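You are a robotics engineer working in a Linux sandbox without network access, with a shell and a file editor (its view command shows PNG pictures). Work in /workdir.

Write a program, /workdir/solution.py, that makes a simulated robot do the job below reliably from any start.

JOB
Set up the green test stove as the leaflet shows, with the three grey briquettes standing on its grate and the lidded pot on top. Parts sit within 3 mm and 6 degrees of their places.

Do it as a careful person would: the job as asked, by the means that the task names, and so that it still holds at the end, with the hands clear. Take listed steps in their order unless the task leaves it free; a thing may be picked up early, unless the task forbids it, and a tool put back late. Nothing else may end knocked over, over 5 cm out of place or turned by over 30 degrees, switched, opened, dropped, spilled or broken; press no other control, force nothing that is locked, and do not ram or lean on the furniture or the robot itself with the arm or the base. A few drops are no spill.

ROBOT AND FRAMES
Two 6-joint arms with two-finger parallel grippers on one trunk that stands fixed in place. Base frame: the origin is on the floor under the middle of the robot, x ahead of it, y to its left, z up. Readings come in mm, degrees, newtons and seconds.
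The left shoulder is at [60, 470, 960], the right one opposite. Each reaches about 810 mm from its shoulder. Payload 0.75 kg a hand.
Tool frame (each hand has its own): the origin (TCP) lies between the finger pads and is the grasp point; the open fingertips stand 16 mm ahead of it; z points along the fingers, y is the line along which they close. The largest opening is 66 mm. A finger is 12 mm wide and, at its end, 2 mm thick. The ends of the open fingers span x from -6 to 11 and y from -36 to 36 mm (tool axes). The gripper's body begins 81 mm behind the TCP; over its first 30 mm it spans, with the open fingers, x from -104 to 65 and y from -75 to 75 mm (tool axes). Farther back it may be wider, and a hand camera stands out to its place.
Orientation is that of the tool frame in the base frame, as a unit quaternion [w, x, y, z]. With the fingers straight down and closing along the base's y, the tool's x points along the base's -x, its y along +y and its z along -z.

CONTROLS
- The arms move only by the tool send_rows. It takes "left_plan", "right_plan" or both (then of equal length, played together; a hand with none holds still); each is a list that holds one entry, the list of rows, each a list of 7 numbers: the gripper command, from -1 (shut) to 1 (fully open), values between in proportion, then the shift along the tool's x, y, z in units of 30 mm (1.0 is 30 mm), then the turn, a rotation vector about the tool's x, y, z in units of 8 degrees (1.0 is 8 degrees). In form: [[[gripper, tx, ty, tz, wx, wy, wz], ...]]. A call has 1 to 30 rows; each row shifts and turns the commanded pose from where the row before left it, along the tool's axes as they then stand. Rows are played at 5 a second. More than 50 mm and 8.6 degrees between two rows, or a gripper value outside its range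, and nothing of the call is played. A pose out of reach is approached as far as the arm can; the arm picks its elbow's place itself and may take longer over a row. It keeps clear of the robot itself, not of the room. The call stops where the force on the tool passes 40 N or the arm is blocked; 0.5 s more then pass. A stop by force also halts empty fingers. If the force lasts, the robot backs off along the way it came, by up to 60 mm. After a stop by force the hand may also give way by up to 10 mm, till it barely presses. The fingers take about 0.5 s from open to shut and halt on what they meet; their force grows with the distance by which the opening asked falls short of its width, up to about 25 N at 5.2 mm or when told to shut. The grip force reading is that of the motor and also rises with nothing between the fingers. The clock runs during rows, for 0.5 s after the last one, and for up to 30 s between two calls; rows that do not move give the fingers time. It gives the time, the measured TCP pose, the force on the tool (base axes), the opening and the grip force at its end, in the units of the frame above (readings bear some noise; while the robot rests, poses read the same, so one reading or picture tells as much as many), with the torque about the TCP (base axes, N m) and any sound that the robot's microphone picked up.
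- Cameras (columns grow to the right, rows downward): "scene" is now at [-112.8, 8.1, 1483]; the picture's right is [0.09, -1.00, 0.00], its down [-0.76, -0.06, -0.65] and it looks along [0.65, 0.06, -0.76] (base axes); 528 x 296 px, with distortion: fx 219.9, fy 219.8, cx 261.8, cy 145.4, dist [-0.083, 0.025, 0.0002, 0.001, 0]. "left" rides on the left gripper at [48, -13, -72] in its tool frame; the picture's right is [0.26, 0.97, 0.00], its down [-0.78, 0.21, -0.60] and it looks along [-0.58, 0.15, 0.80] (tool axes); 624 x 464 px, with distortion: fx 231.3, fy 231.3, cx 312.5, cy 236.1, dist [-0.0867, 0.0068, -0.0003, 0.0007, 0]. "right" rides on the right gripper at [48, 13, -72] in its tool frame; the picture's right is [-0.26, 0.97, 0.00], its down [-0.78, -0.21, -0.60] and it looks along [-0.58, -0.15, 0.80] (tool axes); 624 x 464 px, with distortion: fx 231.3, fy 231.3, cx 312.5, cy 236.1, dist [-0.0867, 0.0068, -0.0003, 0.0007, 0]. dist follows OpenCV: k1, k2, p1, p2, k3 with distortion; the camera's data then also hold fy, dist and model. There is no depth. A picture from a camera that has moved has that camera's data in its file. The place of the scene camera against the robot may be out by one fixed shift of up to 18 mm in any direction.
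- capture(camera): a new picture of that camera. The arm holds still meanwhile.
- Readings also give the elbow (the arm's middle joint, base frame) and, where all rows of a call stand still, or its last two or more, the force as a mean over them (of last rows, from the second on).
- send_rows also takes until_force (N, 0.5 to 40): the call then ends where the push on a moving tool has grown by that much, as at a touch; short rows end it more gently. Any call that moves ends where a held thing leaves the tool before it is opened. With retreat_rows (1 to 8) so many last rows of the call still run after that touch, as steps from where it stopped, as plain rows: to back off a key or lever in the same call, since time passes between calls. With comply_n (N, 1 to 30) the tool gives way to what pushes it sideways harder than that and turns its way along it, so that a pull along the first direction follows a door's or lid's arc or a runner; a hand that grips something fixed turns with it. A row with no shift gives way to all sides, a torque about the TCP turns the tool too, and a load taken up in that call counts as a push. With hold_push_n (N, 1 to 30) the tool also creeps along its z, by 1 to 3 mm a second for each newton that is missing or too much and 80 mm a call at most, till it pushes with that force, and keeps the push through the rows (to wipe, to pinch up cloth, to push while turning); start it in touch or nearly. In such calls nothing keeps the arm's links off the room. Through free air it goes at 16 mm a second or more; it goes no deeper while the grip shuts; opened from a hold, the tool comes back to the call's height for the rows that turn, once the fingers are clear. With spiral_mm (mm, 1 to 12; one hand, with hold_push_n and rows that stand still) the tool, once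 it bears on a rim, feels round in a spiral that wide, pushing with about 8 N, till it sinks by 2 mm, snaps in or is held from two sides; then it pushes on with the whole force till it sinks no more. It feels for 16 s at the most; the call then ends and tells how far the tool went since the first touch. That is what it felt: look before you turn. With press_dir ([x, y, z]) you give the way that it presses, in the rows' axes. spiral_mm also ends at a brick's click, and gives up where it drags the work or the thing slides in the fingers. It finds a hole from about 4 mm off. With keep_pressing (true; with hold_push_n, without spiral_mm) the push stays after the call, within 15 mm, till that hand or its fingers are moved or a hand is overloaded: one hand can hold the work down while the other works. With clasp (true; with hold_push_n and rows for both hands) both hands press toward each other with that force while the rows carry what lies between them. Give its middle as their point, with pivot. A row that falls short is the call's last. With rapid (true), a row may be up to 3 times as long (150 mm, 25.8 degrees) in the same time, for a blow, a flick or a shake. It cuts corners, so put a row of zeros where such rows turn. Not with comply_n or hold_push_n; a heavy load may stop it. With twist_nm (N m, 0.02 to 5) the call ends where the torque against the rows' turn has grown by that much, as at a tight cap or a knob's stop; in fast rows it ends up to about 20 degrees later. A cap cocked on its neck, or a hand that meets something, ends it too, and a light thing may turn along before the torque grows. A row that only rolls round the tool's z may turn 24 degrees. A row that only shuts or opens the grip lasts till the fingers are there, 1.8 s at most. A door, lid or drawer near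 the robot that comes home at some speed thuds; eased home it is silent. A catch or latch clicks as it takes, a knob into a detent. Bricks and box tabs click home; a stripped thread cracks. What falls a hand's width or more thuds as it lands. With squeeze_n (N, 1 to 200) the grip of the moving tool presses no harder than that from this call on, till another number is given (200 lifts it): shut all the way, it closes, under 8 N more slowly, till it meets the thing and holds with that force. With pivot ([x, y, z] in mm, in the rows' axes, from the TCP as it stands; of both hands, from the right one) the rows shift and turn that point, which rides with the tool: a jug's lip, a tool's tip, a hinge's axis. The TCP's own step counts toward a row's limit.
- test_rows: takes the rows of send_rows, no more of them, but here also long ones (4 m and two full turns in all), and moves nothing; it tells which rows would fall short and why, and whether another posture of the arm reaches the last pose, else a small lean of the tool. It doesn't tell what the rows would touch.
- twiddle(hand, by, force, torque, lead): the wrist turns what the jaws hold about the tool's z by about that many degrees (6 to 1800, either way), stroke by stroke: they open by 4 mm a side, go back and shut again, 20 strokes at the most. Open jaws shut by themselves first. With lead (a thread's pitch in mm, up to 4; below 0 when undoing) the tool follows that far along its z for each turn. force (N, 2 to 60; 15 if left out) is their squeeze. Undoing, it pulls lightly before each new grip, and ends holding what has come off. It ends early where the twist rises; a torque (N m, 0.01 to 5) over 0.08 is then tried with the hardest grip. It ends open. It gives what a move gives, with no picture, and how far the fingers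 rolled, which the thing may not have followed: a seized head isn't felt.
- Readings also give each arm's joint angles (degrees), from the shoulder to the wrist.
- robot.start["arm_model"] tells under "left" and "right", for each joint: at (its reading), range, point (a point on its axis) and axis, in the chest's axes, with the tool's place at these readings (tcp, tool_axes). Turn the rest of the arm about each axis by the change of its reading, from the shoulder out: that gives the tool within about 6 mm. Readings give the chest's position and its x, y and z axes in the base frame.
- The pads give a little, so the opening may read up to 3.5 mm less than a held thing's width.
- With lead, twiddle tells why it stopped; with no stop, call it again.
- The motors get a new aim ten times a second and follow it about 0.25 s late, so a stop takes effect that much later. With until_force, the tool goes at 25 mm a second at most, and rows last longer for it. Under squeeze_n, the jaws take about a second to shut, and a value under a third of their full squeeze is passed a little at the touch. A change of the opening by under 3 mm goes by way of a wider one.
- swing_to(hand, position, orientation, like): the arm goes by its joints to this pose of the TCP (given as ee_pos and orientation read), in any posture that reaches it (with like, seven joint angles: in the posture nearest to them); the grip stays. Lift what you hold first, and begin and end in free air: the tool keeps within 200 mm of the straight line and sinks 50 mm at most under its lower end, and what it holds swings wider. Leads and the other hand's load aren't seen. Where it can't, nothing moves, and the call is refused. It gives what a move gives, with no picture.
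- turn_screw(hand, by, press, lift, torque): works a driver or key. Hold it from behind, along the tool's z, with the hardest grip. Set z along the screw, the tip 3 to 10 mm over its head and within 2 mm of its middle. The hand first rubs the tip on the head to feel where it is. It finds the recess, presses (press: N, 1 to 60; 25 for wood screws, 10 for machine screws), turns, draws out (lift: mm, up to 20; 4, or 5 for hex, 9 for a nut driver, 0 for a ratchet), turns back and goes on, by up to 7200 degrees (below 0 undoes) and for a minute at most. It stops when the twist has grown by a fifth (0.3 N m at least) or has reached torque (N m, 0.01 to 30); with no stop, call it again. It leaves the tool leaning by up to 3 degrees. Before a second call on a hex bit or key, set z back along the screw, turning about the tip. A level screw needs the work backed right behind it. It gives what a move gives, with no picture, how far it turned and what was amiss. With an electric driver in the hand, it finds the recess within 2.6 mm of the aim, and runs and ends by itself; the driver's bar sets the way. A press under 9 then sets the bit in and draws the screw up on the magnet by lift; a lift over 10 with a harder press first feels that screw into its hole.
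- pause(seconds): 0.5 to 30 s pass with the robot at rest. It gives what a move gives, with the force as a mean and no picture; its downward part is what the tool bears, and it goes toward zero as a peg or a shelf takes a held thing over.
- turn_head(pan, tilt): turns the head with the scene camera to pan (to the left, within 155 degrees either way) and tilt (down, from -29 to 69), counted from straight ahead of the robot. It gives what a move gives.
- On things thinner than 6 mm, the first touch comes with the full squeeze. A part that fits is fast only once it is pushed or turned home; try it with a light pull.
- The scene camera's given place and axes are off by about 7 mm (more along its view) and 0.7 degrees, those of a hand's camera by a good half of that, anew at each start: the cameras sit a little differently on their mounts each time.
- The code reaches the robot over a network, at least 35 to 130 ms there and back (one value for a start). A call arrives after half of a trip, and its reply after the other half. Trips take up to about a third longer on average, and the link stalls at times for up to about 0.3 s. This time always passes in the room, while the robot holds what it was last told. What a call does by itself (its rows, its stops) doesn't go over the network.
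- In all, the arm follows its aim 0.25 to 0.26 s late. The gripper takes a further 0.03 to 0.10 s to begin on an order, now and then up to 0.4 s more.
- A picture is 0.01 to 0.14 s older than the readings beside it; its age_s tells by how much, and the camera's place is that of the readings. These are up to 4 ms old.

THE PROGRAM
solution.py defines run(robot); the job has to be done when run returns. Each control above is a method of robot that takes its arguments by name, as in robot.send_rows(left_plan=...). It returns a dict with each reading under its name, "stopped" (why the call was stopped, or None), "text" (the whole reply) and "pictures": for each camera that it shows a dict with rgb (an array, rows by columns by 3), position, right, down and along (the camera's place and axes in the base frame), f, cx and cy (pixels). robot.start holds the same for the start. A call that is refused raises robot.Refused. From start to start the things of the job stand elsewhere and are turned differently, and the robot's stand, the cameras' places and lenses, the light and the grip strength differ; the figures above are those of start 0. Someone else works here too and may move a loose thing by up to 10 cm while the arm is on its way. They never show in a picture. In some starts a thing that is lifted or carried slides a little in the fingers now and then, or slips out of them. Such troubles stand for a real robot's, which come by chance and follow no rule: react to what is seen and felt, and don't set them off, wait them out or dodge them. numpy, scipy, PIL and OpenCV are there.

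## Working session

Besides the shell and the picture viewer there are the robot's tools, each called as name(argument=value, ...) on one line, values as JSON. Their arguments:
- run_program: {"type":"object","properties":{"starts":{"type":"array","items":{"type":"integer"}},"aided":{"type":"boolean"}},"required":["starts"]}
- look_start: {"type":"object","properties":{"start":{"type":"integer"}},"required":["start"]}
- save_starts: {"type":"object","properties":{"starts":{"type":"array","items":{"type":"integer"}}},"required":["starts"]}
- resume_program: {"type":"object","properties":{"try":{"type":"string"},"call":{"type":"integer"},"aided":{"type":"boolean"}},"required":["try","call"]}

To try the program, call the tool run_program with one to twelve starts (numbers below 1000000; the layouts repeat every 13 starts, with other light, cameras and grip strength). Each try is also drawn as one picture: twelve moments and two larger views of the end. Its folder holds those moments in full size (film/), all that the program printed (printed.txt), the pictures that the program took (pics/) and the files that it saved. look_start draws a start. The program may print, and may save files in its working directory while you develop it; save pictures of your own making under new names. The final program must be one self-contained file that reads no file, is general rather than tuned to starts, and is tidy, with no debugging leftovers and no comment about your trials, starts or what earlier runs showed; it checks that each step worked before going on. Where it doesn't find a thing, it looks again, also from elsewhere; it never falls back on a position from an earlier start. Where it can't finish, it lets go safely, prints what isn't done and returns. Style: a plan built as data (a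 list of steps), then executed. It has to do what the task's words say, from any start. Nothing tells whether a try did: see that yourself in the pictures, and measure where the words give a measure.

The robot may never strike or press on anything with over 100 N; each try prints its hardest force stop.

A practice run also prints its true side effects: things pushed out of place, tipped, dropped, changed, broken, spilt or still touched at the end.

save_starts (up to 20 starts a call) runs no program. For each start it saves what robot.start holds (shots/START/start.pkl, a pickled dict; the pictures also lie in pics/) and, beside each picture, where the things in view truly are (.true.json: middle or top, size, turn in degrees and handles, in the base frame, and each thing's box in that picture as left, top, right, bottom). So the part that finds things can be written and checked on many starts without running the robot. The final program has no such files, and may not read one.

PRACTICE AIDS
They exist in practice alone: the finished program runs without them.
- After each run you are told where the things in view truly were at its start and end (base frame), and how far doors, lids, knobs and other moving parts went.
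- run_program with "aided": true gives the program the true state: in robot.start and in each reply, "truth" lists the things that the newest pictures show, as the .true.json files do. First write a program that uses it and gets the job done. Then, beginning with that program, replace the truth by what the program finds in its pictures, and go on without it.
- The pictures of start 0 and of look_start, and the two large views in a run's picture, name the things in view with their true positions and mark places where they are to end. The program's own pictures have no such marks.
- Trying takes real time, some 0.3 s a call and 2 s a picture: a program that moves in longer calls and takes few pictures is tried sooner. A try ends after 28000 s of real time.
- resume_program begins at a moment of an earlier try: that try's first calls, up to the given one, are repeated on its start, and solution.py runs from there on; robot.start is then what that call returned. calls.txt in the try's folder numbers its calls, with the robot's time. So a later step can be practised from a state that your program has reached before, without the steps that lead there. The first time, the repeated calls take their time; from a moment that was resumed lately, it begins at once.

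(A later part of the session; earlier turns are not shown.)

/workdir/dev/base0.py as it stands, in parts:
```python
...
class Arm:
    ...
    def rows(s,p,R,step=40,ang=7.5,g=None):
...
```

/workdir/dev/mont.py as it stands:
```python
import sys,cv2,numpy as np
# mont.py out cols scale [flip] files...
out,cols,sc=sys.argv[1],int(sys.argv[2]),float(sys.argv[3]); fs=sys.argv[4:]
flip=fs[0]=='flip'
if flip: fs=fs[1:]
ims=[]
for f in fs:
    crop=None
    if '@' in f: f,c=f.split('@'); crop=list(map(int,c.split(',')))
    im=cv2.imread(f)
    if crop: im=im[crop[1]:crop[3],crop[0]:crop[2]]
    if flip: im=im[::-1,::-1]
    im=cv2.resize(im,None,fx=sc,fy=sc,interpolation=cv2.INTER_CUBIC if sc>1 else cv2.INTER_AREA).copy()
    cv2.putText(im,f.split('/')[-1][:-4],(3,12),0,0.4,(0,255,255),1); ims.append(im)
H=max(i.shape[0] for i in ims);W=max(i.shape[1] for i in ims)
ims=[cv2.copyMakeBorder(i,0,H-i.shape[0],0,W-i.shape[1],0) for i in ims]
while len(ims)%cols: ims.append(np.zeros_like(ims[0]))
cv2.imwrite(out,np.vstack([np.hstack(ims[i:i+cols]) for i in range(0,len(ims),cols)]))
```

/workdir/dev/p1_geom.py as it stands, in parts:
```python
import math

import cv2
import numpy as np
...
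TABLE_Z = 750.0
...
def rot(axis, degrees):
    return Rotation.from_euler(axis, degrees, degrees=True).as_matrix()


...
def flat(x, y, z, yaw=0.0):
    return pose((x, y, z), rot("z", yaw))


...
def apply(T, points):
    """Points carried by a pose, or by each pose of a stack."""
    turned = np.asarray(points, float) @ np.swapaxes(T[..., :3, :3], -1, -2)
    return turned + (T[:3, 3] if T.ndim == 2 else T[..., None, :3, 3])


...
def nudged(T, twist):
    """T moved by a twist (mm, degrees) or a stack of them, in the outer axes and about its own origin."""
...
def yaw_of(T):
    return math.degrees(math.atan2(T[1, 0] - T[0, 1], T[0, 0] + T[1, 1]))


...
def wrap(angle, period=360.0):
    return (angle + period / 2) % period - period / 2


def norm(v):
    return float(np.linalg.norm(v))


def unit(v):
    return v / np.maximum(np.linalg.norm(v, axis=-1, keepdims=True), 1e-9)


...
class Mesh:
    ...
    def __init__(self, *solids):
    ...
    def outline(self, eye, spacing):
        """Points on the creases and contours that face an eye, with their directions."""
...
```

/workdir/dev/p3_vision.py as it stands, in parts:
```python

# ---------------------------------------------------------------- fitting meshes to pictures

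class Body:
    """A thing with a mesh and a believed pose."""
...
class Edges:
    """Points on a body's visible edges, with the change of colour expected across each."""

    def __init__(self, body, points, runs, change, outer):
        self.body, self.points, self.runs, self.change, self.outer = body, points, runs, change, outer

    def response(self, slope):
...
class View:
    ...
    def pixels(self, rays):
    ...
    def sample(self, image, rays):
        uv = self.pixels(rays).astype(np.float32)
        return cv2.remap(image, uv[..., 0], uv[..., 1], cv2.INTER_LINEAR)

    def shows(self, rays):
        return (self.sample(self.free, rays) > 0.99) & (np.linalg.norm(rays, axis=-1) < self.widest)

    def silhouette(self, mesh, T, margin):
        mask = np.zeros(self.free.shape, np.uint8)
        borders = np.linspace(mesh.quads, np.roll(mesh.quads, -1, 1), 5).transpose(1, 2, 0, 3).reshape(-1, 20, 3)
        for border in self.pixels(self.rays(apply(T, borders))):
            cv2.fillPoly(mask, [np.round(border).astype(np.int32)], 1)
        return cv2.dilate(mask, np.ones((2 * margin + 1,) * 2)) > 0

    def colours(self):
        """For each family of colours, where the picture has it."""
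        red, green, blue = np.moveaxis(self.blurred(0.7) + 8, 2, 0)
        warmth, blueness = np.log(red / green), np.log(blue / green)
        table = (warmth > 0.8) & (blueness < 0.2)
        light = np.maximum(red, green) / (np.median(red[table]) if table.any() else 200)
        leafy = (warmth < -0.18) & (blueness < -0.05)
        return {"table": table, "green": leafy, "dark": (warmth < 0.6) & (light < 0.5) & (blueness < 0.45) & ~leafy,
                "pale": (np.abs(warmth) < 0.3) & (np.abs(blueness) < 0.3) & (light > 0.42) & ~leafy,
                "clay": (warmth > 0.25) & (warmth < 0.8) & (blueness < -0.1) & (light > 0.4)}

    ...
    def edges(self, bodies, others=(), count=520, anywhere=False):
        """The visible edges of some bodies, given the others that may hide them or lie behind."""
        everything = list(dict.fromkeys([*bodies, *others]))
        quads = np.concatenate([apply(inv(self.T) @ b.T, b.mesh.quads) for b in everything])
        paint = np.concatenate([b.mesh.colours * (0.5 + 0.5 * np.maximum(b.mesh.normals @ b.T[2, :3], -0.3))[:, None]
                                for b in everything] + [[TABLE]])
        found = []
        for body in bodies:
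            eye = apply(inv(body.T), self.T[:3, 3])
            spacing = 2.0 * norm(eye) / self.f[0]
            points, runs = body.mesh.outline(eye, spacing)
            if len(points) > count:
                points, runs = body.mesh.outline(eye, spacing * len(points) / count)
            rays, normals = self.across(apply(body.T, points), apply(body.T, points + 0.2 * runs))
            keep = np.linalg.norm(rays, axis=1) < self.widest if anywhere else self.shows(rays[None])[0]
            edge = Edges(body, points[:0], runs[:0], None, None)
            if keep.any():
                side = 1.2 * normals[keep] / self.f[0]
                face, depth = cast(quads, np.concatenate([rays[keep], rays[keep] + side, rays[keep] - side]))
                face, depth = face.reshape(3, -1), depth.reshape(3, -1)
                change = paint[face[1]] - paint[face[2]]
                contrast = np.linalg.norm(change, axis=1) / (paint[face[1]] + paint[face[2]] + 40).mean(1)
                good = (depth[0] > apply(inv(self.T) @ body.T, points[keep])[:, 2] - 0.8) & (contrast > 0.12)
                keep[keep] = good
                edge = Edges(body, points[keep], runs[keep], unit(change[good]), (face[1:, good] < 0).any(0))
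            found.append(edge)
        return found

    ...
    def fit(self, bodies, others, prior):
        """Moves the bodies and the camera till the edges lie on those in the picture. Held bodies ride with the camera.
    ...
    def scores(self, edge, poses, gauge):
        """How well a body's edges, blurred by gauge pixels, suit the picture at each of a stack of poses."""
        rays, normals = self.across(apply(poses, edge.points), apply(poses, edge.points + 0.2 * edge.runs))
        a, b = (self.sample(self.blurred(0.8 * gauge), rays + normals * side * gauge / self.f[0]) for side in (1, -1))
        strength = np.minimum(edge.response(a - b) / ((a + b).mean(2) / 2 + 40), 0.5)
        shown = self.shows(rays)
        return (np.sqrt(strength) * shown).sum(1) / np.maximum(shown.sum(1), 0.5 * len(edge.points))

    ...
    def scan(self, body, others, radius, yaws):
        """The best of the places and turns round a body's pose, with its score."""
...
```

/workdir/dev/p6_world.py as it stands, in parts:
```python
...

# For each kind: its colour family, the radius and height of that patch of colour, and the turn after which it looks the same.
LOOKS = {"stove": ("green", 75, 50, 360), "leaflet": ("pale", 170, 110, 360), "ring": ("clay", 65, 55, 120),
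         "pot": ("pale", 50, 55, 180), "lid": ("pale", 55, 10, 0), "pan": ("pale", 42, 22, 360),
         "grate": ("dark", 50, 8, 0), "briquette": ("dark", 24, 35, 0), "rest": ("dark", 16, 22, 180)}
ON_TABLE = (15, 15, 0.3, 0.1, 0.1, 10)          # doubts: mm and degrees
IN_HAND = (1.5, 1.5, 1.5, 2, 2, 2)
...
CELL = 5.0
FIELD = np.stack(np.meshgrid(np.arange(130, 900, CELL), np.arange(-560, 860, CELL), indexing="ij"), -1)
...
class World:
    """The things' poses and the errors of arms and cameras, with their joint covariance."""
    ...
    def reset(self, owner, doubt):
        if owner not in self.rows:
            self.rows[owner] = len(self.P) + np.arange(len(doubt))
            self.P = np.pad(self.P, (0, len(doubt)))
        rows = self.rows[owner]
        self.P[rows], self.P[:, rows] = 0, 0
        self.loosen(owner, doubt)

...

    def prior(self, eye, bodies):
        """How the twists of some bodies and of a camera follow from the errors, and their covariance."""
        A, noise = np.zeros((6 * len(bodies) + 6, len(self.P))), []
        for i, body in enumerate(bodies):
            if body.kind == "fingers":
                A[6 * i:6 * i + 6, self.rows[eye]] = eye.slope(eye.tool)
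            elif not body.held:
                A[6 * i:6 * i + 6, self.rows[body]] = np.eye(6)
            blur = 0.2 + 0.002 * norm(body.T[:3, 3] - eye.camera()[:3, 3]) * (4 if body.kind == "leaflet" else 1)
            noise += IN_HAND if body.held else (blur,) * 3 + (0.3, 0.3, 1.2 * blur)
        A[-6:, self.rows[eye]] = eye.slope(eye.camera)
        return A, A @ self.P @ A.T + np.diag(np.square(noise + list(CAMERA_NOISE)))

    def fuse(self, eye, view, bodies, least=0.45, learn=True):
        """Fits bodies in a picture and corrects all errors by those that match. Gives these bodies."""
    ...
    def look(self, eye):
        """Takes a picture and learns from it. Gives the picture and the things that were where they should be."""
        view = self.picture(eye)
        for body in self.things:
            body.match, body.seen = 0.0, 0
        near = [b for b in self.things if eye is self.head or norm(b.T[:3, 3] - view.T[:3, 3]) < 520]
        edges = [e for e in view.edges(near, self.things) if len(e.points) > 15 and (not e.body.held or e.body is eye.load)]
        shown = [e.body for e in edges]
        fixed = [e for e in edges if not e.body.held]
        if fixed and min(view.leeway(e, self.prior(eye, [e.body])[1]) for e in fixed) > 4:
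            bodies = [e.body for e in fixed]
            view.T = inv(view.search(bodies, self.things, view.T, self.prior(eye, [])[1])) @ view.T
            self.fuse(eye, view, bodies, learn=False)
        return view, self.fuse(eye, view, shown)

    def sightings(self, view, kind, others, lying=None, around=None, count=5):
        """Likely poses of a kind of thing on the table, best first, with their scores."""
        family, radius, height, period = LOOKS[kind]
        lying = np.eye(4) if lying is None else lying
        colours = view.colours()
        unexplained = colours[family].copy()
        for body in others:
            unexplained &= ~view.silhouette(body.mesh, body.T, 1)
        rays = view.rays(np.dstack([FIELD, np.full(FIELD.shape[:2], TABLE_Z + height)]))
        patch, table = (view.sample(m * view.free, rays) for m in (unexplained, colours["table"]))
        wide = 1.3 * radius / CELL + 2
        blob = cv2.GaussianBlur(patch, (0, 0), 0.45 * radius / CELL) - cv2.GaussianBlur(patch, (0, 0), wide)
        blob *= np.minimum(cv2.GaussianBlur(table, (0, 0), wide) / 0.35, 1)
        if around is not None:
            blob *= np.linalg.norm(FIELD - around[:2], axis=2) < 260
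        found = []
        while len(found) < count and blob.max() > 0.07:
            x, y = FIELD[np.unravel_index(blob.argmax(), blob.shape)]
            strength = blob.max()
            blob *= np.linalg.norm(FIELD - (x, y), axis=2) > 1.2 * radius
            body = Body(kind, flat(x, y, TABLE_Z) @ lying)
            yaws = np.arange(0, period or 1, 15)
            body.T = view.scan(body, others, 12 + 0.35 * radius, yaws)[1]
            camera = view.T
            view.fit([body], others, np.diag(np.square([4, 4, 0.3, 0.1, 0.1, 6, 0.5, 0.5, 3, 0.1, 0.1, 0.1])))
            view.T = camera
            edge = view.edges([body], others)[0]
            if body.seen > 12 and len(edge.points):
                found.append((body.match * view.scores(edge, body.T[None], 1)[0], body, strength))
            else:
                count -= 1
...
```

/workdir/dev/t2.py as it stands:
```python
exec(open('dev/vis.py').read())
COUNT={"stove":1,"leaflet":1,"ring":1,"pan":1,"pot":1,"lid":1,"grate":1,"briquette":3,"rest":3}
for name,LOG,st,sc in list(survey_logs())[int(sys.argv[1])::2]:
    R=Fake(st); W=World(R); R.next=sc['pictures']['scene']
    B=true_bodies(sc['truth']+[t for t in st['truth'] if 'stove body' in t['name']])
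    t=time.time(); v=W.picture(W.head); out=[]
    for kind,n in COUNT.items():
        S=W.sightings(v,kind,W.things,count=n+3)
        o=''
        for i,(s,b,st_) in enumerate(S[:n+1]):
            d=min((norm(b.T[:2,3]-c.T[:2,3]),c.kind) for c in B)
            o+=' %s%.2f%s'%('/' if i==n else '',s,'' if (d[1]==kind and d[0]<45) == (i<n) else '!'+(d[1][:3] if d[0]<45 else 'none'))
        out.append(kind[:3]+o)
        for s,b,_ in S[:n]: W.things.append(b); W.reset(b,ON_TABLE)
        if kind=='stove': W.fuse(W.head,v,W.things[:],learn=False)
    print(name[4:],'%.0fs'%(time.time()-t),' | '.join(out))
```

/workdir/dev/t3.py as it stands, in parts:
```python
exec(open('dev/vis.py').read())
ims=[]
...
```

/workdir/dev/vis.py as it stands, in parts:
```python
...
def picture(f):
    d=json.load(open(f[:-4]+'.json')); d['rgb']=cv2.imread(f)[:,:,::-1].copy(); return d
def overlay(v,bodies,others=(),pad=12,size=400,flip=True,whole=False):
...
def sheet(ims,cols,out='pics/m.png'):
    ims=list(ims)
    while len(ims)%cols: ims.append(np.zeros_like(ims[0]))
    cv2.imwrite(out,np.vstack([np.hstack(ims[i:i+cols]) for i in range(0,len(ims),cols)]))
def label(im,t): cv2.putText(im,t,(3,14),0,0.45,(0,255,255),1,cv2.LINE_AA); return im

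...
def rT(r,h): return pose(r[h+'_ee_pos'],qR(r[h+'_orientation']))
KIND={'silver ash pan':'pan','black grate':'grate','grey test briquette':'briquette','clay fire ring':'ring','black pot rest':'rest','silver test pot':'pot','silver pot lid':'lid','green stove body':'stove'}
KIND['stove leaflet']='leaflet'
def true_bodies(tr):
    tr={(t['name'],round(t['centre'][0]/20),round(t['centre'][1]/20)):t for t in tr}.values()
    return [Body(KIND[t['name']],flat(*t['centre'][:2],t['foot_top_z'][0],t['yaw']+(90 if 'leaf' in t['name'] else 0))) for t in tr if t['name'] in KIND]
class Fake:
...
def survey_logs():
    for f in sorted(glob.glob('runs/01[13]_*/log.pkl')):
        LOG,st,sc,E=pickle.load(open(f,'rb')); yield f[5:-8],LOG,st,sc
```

View /workdir/pics/m.png

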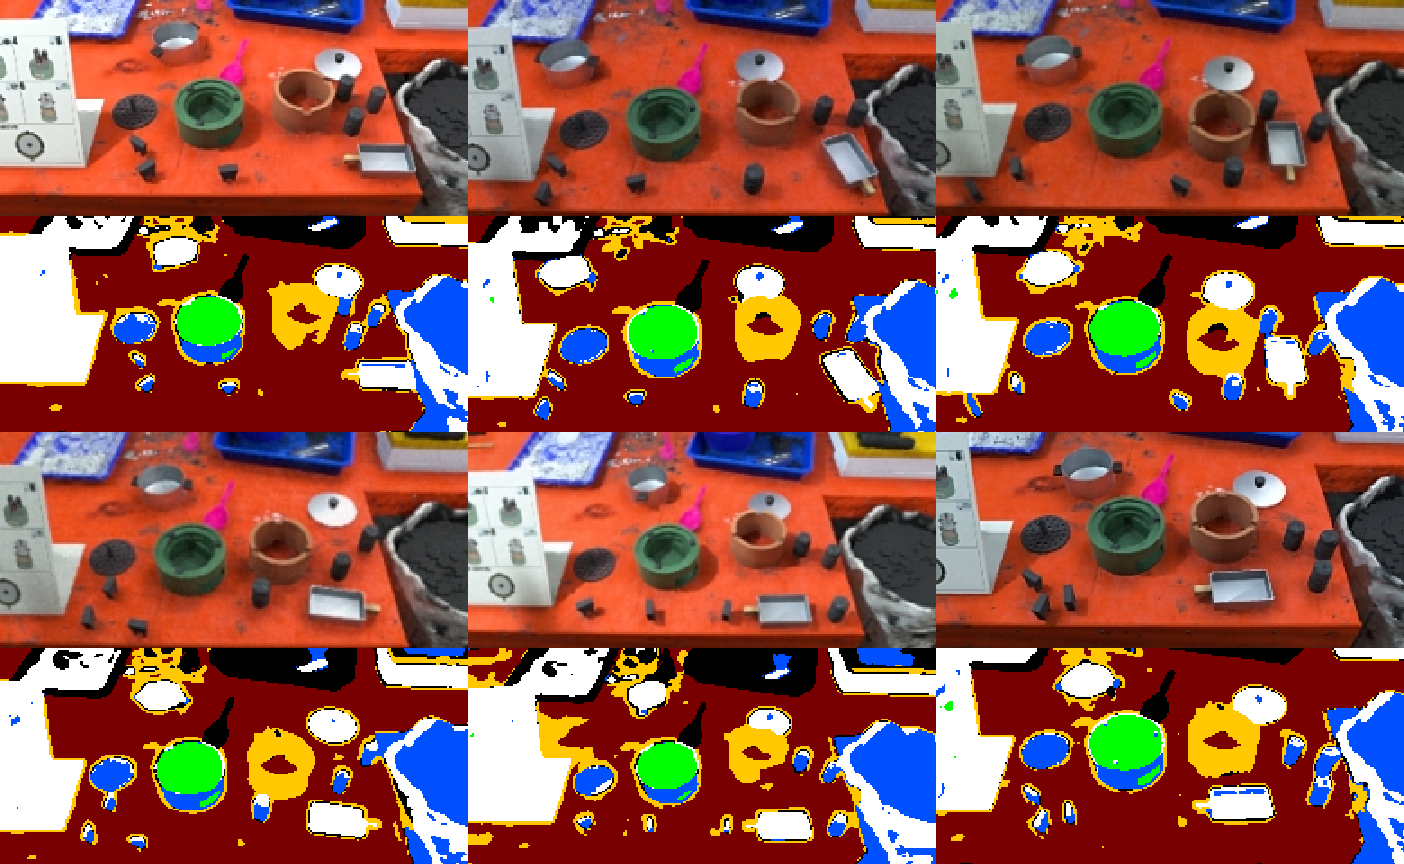

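```bash
cd /workdir; python3 - <<'E'
s=open('dev/p3_vision.py').read()
s=s.replace('(warmth < 0.6) & (light < 0.5)','(warmth < 0.6) & (light < 0.62)').replace('& (light > 0.42) & ~leafy','& (light > 0.55) & ~leafy')
open('dev/p3_vision.py','w').write(s)
s=open('dev/p6_world.py').read()
s=s.replace("0.45 * radius / CELL","0.65 * radius / CELL").replace("wide = 1.3 * radius / CELL + 2","wide = 1.4 * radius / CELL + 2")
s=s.replace("np.arange(0, period or 1, 15)","np.arange(0, period or 1, min(15, 700 / radius))").replace("12 + 0.35 * radius","12 + 0.5 * radius")
s=s.replace("wide) / 0.35, 1)","wide) / 0.25, 1)").replace("blob.max() > 0.07","blob.max() > 0.04")
s=s.replace('"leaflet": ("pale", 170, 110, 360)','"leaflet": ("pale", 170, 130, 360)')
open('dev/p6_world.py','w').write(s)
s=open('dev/t2.py').read()
s+='''    v,good=W.look(W.head); E=[]
    for b in W.things:
        c=min((c for c in B if c.kind==b.kind),key=lambda c:norm(b.T[:2,3]-c.T[:2,3])); E.append(np.r_[b.T[:2,3]-c.T[:2,3],wrap(yaw_of(b.T)-yaw_of(c.T),LOOKS[b.kind][3] or 1e-9)])
    E=np.array(E); m=np.median(E[:,:2],0); print('      shift',m.round(),'xy',np.linalg.norm(E[:,:2]-m,axis=1).round(),'yaw',E[[0,1,3,4,10,11,12],2].round() if len(E)==13 else '')
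'''
open('dev/t2.py','w').write(s)
E
export OMP_NUM_THREADS=1; python3 dev/t2.py 0 > /tmp/a & python3 dev/t2.py 1; wait; cat /tmp/a
```

```text
start6 5s sto 0.48 /0.08 | lea 0.43 /0.42!lea | rin 0.35 /0.18!rin | pan 0.47 /0.23 | pot 0.50 /0.39 | lid 0.63 /0.21 | gra 0.63 /0.29 | bri 0.65 0.63 0.54 /0.23 | res 0.62 0.53 0.32!none /0.27
      shift [ 1. 15.] xy [  0.   7.   2.   4.   4.   2.   4.   4.   3.   8.   0.   3. 561.] yaw [-120.    1.   -0.    0.   -0.    3.   52.]
start14 5s sto 0.42 /0.09!sto | lea 0.37 /0.15 | rin 0.35 /0.09!rin | pan 0.52 /0.23 | pot 0.45 /0.15 | lid 0.66 /0.24 | gra 0.66 /0.17 | bri 0.62 0.51 0.28!none /0.25 | res 0.59 0.57 0.34!bri /0.28
      shift [ 5. 17.] xy [  0.   6.   0.   2.   2.   2.   3.   2.   5.  70.   2.   3. 492.] yaw [120.   1.   0.   0.  -1. -15. -59.]
start18 6s sto 0.43 /0.08 | lea 0.45 /0.19 | rin 0.31 /0.31!rin | pan 0.55 /0.25 | pot 0.53 /0.33 | lid 0.64 /0.20 | gra 0.65 /0.16 | bri 0.62 0.56 0.48 /0.20 | res 0.64 0.60 0.32!none /0.26
      shift [4. 2.] xy [  0.   2.   0.   1.   1.   2.   1.   1.   5.   1.   1.   5. 508.] yaw [-121.    1.    1.   -0.   -2.   -1.   43.]
start21 6s sto 0.43 /0.11!sto | lea 0.39 /0.18 | rin 0.39 /0.34!rin | pan 0.51 /0.22 | pot 0.49 /0.28 | lid 0.62 /0.24 | gra 0.66 /0.18 | bri 0.67 0.65 0.17!none /0.17 | res 0.59 0.44 0.40!bri /0.24
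      shift [ 8. -0.] xy [  1.   8.   0.   2.   1.   3.   2.   1.   3. 903.   2.   3. 108.] yaw [-121.    1.   -0.    0.    1.    2.  -65.]
start23 6s sto 0.44 /0.09 | lea 0.38 /0.15 | rin 0.33 /0.13 | pan 0.52 /0.21 | pot 0.52 /0.31 | lid 0.57 /0.20 | gra 0.61 /0.15 | bri 0.56 0.52 0.43 /0.42!bri | res 0.56 0.54 0.54 /0.32
      shift [ 3. 11.] xy [1. 2. 2. 2. 1. 2. 1. 7. 6. 4. 2. 1. 1.] yaw [120.   0.  -1.   1.  -4.  -2.   3.]
start4 5s sto 0.48 /0.08 | lea 0.42 /0.12 | rin 0.42 /0.41!rin | pan 0.42 /0.25 | pot 0.50 /0.29 | lid 0.55 /0.21 | gra 0.64 /0.16 | bri 0.69 0.54 0.54 /0.52!bri | res 0.59 0.55 0.53 /0.35
      shift [-7. 14.] xy [0. 4. 0. 2. 1. 1. 1. 2. 4. 4. 0. 2. 3.] yaw [119.   1.  -1.  -1.  10.   1.  -5.]
start13 5s sto 0.45 /0.08 | lea 0.42 /0.15 | rin 0.37 /0.17!rin | pan 0.45 /0.22 | pot 0.43 /0.33 | lid 0.61 /0.19 | gra 0.66 /0.12 | bri 0.62 0.60 0.57 /0.24 | res 0.55 0.53 0.48 /0.28
      shift [  7. -12.] xy [1. 4. 2. 2. 1. 4. 2. 2. 2. 4. 4. 2. 3.] yaw [-121.    0.    0.   -1.    0.   -3.   -1.]
start15 6s sto 0.43 /0.09 | lea 0.33 /0.13 | rin 0.33 /0.30!rin | pan 0.44 /0.20 | pot 0.48 /0.35 | lid 0.55 /0.23 | gra 0.63 /0.15 | bri 0.64 0.59 0.47 /0.47!bri | res 0.59 0.46 0.40 /0.28
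      shift [ 9. -0.] xy [1. 3. 1. 0. 2. 2. 1. 3. 2. 5. 1. 3. 1.] yaw [-121.    1.    1.   -0.    4.    0.    6.]
start20 6s sto 0.45 /0.10 | lea 0.39 /0.15 | rin 0.31 /0.27!rin | pan 0.53 /0.17 | pot 0.49 /0.24 | lid 0.66 /0.23 | gra 0.65 /0.16 | bri 0.61 0.59 0.50 /0.23 | res 0.66 0.54 0.52 /0.32
      shift [-2.  3.] xy [1. 3. 1. 2. 3. 2. 2. 6. 5. 4. 2. 1. 2.] yaw [118.   0.   0.   0.  -4.   4.   2.]
start22 6s sto 0.40 /0.08 | lea 0.35 /0.21 | rin 0.29 /0.18!rin | pan 0.50 /0.16 | pot 0.43 /0.12 | lid 0.60 /0.25 | gra 0.64 /0.05 | bri 0.66 0.59 0.54 /0.28 | res 0.47 0.37!none 0.13!none /0.12
      shift [-2. -8.] xy [  1.   4.   0.   2.   1.   2.   1.   7.   3.   3.   3. 408. 293.] yaw [-121.    0.   -1.    1.  -18.   59.  -59.]
start25 6s sto 0.49 /0.09!sto | lea 0.43 /0.15 | rin 0.37 /0.29!rin | pan 0.49 /0.22 | pot 0.51 /0.30 | lid 0.65 /0.21 | gra 0.62 /0.15 | bri 0.68 0.60 0.49 /0.21 | res 0.58 0.56 0.53 /0.27
      shift [ 9. -4.] xy [1. 4. 1. 1. 1. 4. 1. 3. 2. 3. 2. 2. 3.] yaw [119.   1.  -1.  -0.  -3.   2.   1.]
```

```bash
cd /workdir; python3 - <<'E'
s=open('dev/p3_vision.py').read()
s=s.replace('''    def __init__(self, body, points, runs, change, outer):
        self.body, self.points, self.runs, self.change, self.outer = body, points, runs, change, outer
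''','''    def __init__(self, body, spacing, points, runs, change=None, outer=None):
        self.body, self.spacing, self.points, self.runs, self.change, self.outer = body, spacing, points, runs, change, outer

    def only(self, keep):
        return Edges(self.body, self.spacing, self.points[keep], self.runs[keep], self.change[keep], self.outer[keep])
''')
s=s.replace('''                points, runs = body.mesh.outline(eye, spacing * len(points) / count)
''','''                spacing *= len(points) / count
                points, runs = body.mesh.outline(eye, spacing)
''')
s=s.replace("Edges(body, points[:0], runs[:0], None, None)","Edges(body, spacing, points[:0], runs[:0])").replace("Edges(body, points[keep], runs[keep], unit","Edges(body, spacing, points[keep], runs[keep], unit")
s+='''
    def best_turn(self, body, others, yaws):
        """The turn of a nearly round body at which its keys, notches or handles best suit the picture."""
        home, evidence = body.T, []
        for yaw in yaws:
            body.T = nudged(home, (0, 0, 0, 0, 0, yaw))
            edge = self.edges([body], others, 900)[0]
            telling = np.abs((edge.runs[:, :2] * unit(edge.points[:, 1::-1] * (1, -1))).sum(1)) < 0.8
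            evidence.append(0.0)
            if telling.sum() > 3:
                score = self.scores(edge.only(telling), body.T[None], 1)[0]
                evidence[-1] = (score - 0.17) * telling.sum() * edge.spacing
        body.T = home
        return nudged(home, (0, 0, 0, 0, 0, yaws[int(np.argmax(evidence))]))
'''
open('dev/p3_vision.py','w').write(s)
s=open('dev/p6_world.py').read()
a=s.index("# For each kind"); b=s.index("ON_TABLE =")
s=s[:a]+'''# For each kind: how many there are, its colour family, the radius and height of that patch of colour,
# the turn after which it looks the same (0: any) and the least score at which a sighting is believed.
Look = namedtuple("Look", "count family radius height period least")
LOOKS = {"stove": Look(1, "green", 75, 50, 360, 0.25), "leaflet": Look(1, "pale", 170, 130, 360, 0.26),
         "ring": Look(1, "clay", 65, 55, 120, 0.22), "pan": Look(1, "pale", 42, 22, 360, 0.33),
         "lid": Look(1, "pale", 55, 10, 0, 0.38), "pot": Look(1, "pale", 50, 55, 180, 0.33),
         "grate": Look(1, "dark", 50, 8, 0, 0.4), "briquette": Look(3, "dark", 24, 35, 0, 0.42),
         "rest": Look(3, "dark", 16, 22, 180, 0.42)}
'''+s[b:]
a=s.index("    def sightings")
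s=s[:a]+'''    def sightings(self, view, kind, others, stances=(np.eye(4),)):
        """Poses at which a kind of thing seems to be on the table, best first."""
        look, colours = LOOKS[kind], view.colours()
        unexplained = colours[look.family].copy()
        for body in others:
            unexplained &= ~view.silhouette(body.mesh, body.T, 1)
        rays = view.rays(np.dstack([FIELD, np.full(FIELD.shape[:2], TABLE_Z + look.height)]))
        shown = view.shows(rays)
        patch, table = (view.sample(m.astype(np.float32), rays) * shown for m in (unexplained, colours["table"]))
        narrow, wide = 0.65 * look.radius / CELL, 1.4 * look.radius / CELL + 2
        blob = cv2.GaussianBlur(patch, (0, 0), narrow) - cv2.GaussianBlur(patch, (0, 0), wide)
        blob *= np.minimum(cv2.GaussianBlur(table, (0, 0), wide) / 0.4, 1) ** 2
        found = []
        for _ in range(4 * look.count + 1):
            if blob.max() < 0.02:
                break
            x, y = FIELD[np.unravel_index(blob.argmax(), blob.shape)]
            blob *= np.linalg.norm(FIELD - (x, y), axis=2) > 1.3 * look.radius
            for stance in stances:
                body = Body(kind, flat(x, y, TABLE_Z) @ stance)
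                period = look.period if stance[2, 2] > 0.99 else 360
                body.T = view.scan(body, others, 12 + 0.5 * look.radius, np.arange(0, period or 1, min(15, 700 / look.radius)))[1]
                camera = view.T
                view.fit([body], others, np.diag(np.square([4, 4, 0.3, 0.1, 0.1, 6, 0.3, 0.3, 2, 0.1, 0.1, 0.1])))
                view.T = camera
                edge = view.edges([body], others)[0]
                whole = len(view.edges([body], anywhere=True)[0].points)
                if len(edge.points) > max(12, 0.4 * whole):
                    found.append((body.match * view.scores(edge, body.T[None], 1)[0], body.T))
        return [T for score, T in sorted(found, key=lambda entry: -entry[0]) if score > look.least]

    def of_kind(self, kind):
        return [b for b in self.things if b.kind == kind]

    def census(self, view):
        """Adds the things that are still missing, as far as a picture shows them."""
        for kind, look in LOOKS.items():
            if len(self.of_kind(kind)) < look.count:
                for T in self.sightings(view, kind, self.things):
                    apart = all(norm(b.T[:3, 3] - T[:3, 3]) > 22 for b in self.things)
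                    if apart and len(self.of_kind(kind)) < look.count:
                        body = Body(kind, T)
                        if kind == "stove":
                            body.T = view.best_turn(body, [], np.arange(0, 360, 4))
                        self.things.append(body)
                        self.reset(body, ON_TABLE)
'''
s=s.replace("        return view, self.fuse(eye, view, shown)\n","""        unsure = [b for b in shown if b.kind in ("stove", "ring", "pot") and not b.held and self.doubt(b)[5] > 3]
        if unsure and eye is not self.head:
            self.fuse(eye, view, shown, learn=False)
            for body in unsure:
                body.T = view.best_turn(body, self.things, np.arange(-18, 19, 1.5))
        return view, self.fuse(eye, view, shown)
""")
s=s.replace("    def prior(self","""    def doubt(self, owner):
        return np.sqrt(np.diag(self.P)[self.rows[owner]])

    def prior(self""")
open('dev/p6_world.py','w').write(s)
s=open('dev/p1_geom.py').read()
s=s.replace("import math\n","import math\nfrom collections import namedtuple\n",1)
open('dev/p1_geom.py','w').write(s)
E
cat > dev/t2.py <<'E'
exec(open('dev/vis.py').read())
def report(W,B):
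    P=[];Q=[];Y=[];K=[]
    for b in W.things:
        c=min((c for c in B if c.kind==b.kind),key=lambda c:norm(b.T[:2,3]-c.T[:2,3])); P.append(b.T[:2,3]);Q.append(c.T[:2,3]);K.append(b.kind); Y.append(wrap(yaw_of(b.T)-yaw_of(c.T),LOOKS[b.kind].period or 1e-9))
    P,Q=np.array(P),np.array(Q); ok=(np.linalg.norm(P-Q,axis=1)<40)&(np.array(K)!='leaflet'); p,q=P-P[ok].mean(0),Q-Q[ok].mean(0)
    a=np.arctan2((q[ok,0]*p[ok,1]-q[ok,1]*p[ok,0]).sum(),(p[ok]*q[ok]).sum()); r=np.linalg.norm(p-q@rot('z',np.degrees(a))[:2,:2].T,axis=1)
    return '%d (%.0f,%.0f,%.1f) '%(len(P),*(P-Q)[ok].mean(0),np.degrees(a))+' '.join(k[:2]+'%.1f'%e+('/%.0f'%(y-np.degrees(a)) if LOOKS[k].period else '') for k,e,y in zip(K,r,Y))
ims=[]
for name,LOG,st,sc in list(survey_logs())[int(sys.argv[1])::2]:
    R=Fake(st); W=World(R); R.next=sc['pictures']['scene']
    B=true_bodies(sc['truth']+[t for t in st['truth'] if 'stove body' in t['name']])
    t=time.time(); W.census(W.picture(W.head)); W.look(W.head); n0=len(W.things); t1=time.time(); o=''
    for s,pic,op in LOG:
        a=W.arms[s=='right']; R.next=pic; a.travel=60; v,good=W.look(a); o+=' %d/%d'%(len(good),sum(b.seen>15 for b in W.things))
        if len(ims)<6 and sys.argv[1]=='0': ims.append(overlay(v,W.things,whole=True,size=460))
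        W.census(v)
    print(name[4:],'%.0f+%.0fs'%(t1-t,time.time()-t1),n0,o,report(W,B))
if ims: sheet(ims,3)
E
export OMP_NUM_THREADS=1; python3 dev/t2.py 0 > /tmp/a & python3 dev/t2.py 1; wait; cat /tmp/a
```

```text
start6 7+3s 12  4/4 7/7 5/5 5/5 6/6 0/7 12 (2,7,0.7) st0.1/0 ri0.5/-60 pa0.7/-0 li0.7 po0.6/-0 gr0.6 br0.7 br0.8 br0.4 re0.1/-4 re0.5/-0 re1.0/-0
start14 8+6s 12  6/6 5/6 7/7 8/8 12 (3,12,0.4) st0.4/-120 ri0.4/-40 pa1.1/0 li0.9 po0.2/0 gr0.6 br1.4 br2.0 br1.1 re0.6/1 re2.2/-4 re0.8/-1
start18 9+4s 12  6/6 6/6 8/8 9/9 12 (3,-0,-0.0) st0.6/-0 ri0.7/46 pa0.3/1 li1.4 po0.6/-0 gr0.5 br1.7 br0.9 br2.4 re1.1/1 re1.5/-2 re1.4/-0
start21 8+6s 11  5/5 7/7 7/7 6/6 12 (11,2,-0.4) st0.9/-120 le1.9/-0 ri0.6/1 pa1.4/-1 li1.0 po0.9/-1 gr1.9 br3.0 br0.7 re0.8/1 re0.2/1 re3.0/-1
start23 8+5s 12  4/4 4/4 6/7 7/8 12 (8,9,-0.2) st0.2/-120 ri0.5/-57 pa0.5/0 li0.8 po0.3/-0 gr0.6 br0.9 br1.1 br0.6 re0.5/1 re0.6/-0 re0.9/2
start4 9+4s 12  5/5 7/7 4/4 6/6 6/6 7/8 12 (-3,13,0.4) st0.3/-0 ri1.0/0 pa0.8/1 li1.3 po0.8/-1 gr0.6 br0.3 br1.5 br2.3 re0.9/-1 re1.0/-2 re1.8/-0
start13 9+4s 12  5/5 6/7 7/8 7/7 13 (4,-8,-0.5) st0.3/-0 ri1.2/-0 pa0.8/1 li1.1 po0.6/-0 gr1.0 br0.6 br1.4 br1.3 re0.6/1 re0.5/-1 re0.4/-0 le158.1/90
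start15 9+6s 11  6/6 7/7 8/8 5/5 12 (10,3,-0.0) st0.3/0 ri0.6/1 pa1.1/0 li0.5 po0.2/0 gr0.6 br0.9 br2.0 br0.5 re0.4/2 re3.1/1 re0.8/2
start20 8+4s 12  4/4 4/4 7/7 7/7 12 (1,0,-0.1) st0.5/-0 ri1.0/46 pa1.3/-0 li0.9 po0.2/1 gr0.6 br1.1 br1.1 br1.6 re1.3/1 re0.2/0 re1.4/2
start22 8+4s 12  4/4 6/6 8/8 7/7 12 (2,-7,-0.4) st1.0/-0 ri0.8/42 pa0.8/0 li1.8 po1.3/0 gr0.6 br0.6 br3.9 br0.6 re0.3/-0 re1.2/-1 re3.3/-1
start25 9+5s 12  6/6 5/5 7/7 8/8 12 (8,-3,-0.4) st0.6/0 ri0.6/0 pa1.2/-0 li0.6 po0.6/1 gr0.9 br0.5 br0.8 br0.3 re0.9/1 re0.5/2 re0.6/1
```

View /workdir/pics/m.png

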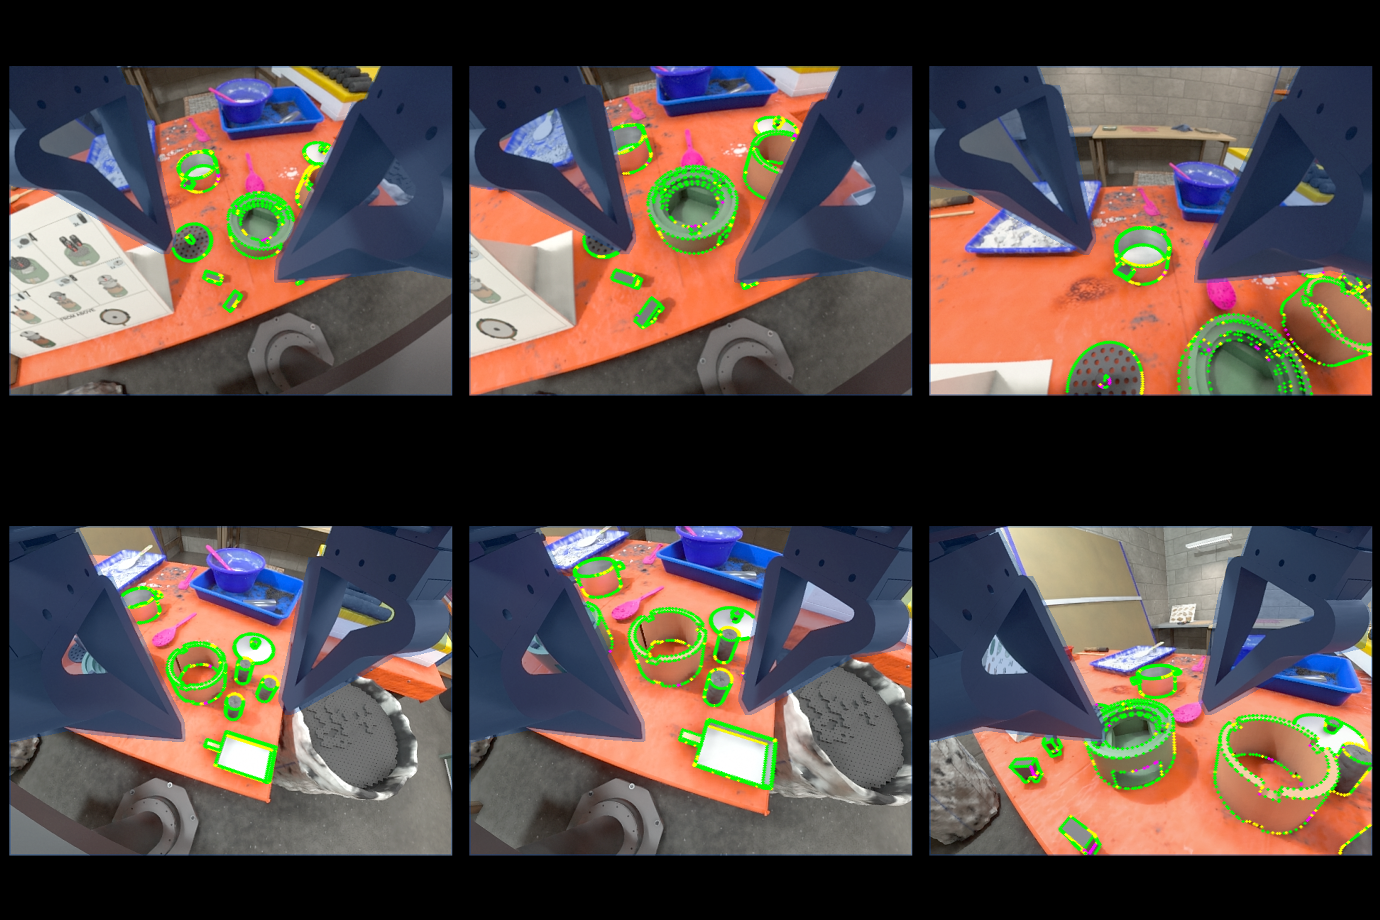

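```bash
cd /workdir
cat > dev/t4.py <<'E'
exec(open('dev/vis.py').read())
ims=[]
for name,LOG,st,sc in list(survey_logs())[:8]:
    R=Fake(st); W=World(R); R.next=sc['pictures']['scene']
    B=true_bodies(sc['truth']+[t for t in st['truth'] if 'stove body' in t['name']]); W.things=B
    for b in B: W.reset(b,(.5,.5,.1,.1,.1,.5) if b.kind!='leaflet' else (5,5,.1,.1,.1,1))
    S=W.of_kind('stove')[0]; G=W.of_kind('ring')[0]; o=[];o2=[]
    def ev(v,body,yaws):
        home=body.T; out=[]
        for yaw in yaws:
            body.T = nudged(home, (0, 0, 0, 0, 0, yaw)); edge = v.edges([body], B, 900)[0]
            t = np.abs((edge.runs[:, :2] * unit(edge.points[:, 1::-1] * (1, -1))).sum(1)) < 0.8
            out.append((v.scores(edge.only(t), body.T[None], 1)[0]-0.17)*t.sum()*edge.spacing if t.sum()>3 else 0)
        body.T=home; return np.array(out)
    for s,pic,op in [('scene',sc['pictures']['scene'],0)]+LOG:
        a=W.head if s=='scene' else W.arms[s=='right']; R.next=pic; a.travel=60; v,good=W.look(a)
        e=ev(v,S,[0,120,240]); o.append('%.0f'%(e[0]-e[1:].max()))
        e=ev(v,G,np.arange(0,120,6)); o2.append('%.0f'%(e[0]-e[2:-1].max()))
    print(name,'stove',o,'ring',o2)
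    if len(ims)<4:
        v.free[:]=1; c=v.pixels(v.rays(apply(G.T,(0,0,40)))); im=cv2.getRectSubPix(v.rgb[:,:,::-1].astype(np.uint8).copy(),(200,200),tuple(map(float,c))); ims.append(cv2.resize(im[::-1,::-1],(340,340),interpolation=cv2.INTER_CUBIC))
sheet(ims,4)
E
python3 dev/t4.py
```

```text
011_start4 stove ['5', '8', '20', '1', '0', '-11', '16'] ring ['36', '6', '10', '34', '21', '34', '36']
011_start6 stove ['15', '3', '6', '-1', '0', '0', '6'] ring ['-1', '-23', '5', '7', '4', '48', '26']
013_start13 stove ['26', '-8', '-3', '2', '10'] ring ['41', '15', '-24', '5', '30']
013_start14 stove ['12', '5', '-0', '7', '1'] ring ['-14', '17', '-22', '6', '24']
013_start15 stove ['17', '3', '4', '2', '-2'] ring ['17', '-2', '10', '-12', '1']
013_start18 stove ['13', '6', '1', '8', '13'] ring ['-2', '-8', '-33', '-21', '49']
013_start20 stove ['30', '-0', '-2', '15', '17'] ring ['4', '-17', '0', '1', '27']
013_start21 stove ['-9', '-3', '-5', '1', '16'] ring ['20', '13', '1', '-16', '24']
```

View /workdir/pics/m.png

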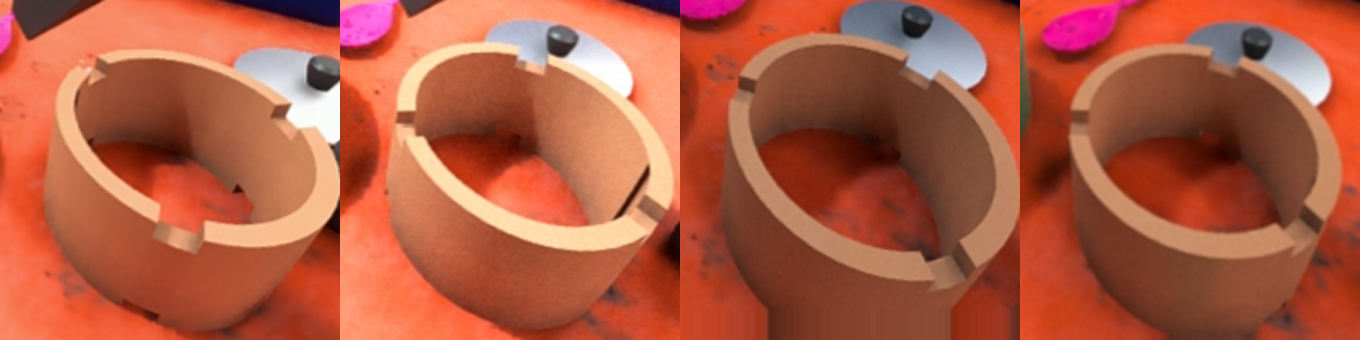

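```bash
cd /workdir; ls runs/003_start0/pics runs/004_start0/pics runs/006_start0/pics | grep png | tr '\n' ' '; python3 dev/mont.py pics/m.png 6 0.36 flip runs/003_start0/pics/*{left,right}.png
```

```text
000_left.png 000_right.png 000_scene.png 003_left.png 005_left.png 008_left.png 010_left.png 012_left.png 017_left.png 019_left.png 021_left.png 024_left.png 028_right.png 030_right.png 032_right.png 034_right.png 037_right.png 039_scene.png 000_left.png 000_right.png 000_scene.png 006_left.png 009_left.png 012_left.png 016_left.png 019_left.png 023_left.png 026_left.png 029_left.png 033_left.png 039_left.png 042_left.png 046_left.png 049_left.png 055_left.png 059_left.png 062_left.png 066_left.png 071_left.png 078_right.png 082_right.png 085_right.png 091_right.png 095_right.png 101_right.png 106_right.png 112_right.png 116_scene.png 000_left.png 000_right.png 000_scene.png 005_left.png 008_left.png 010_left.png 012_left.png 014_left.png 023_right.png 025_right.png 027_right.png 030_right.png 033_right.png 035_right.png 039_right.png 
```

View /workdir/pics/m.png

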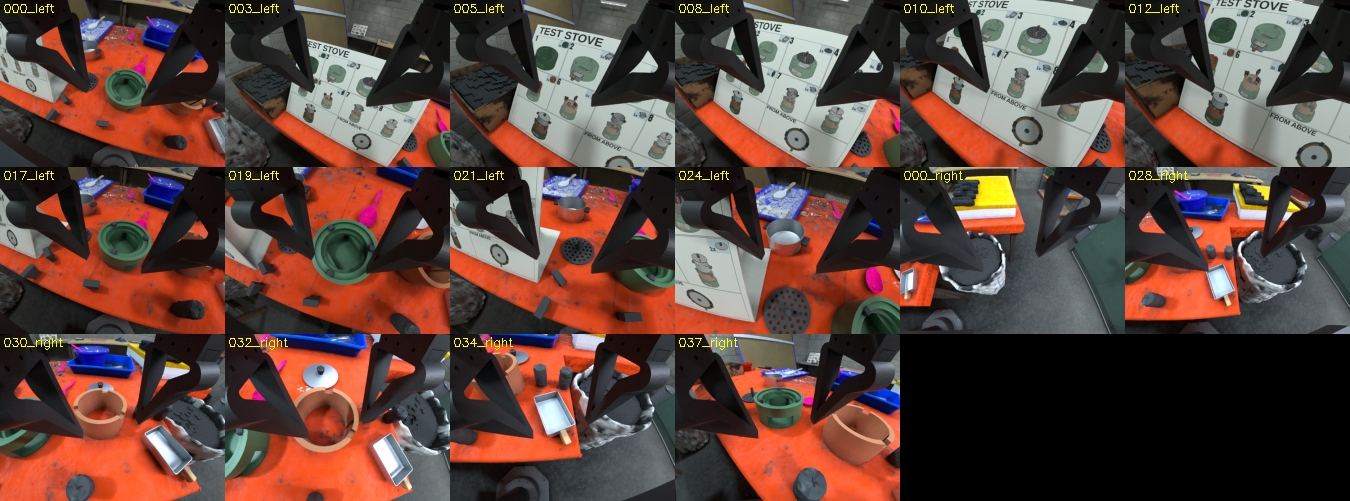

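```bash
cd /workdir; python3 - <<'E'
exec(open('dev/vis.py').read())
fs=['runs/003_start0/pics/032_right.png']+['runs/004_start0/pics/%s_left.png'%n for n in('006','009','012','016','019','023','026','029','033')]
sheet([label(cv2.resize(cv2.imread(f)[::-1,::-1][80:464,120:504],(280,280),interpolation=cv2.INTER_AREA),f[-14:]) for f in fs],5)
E
```

```text
(no output)
```

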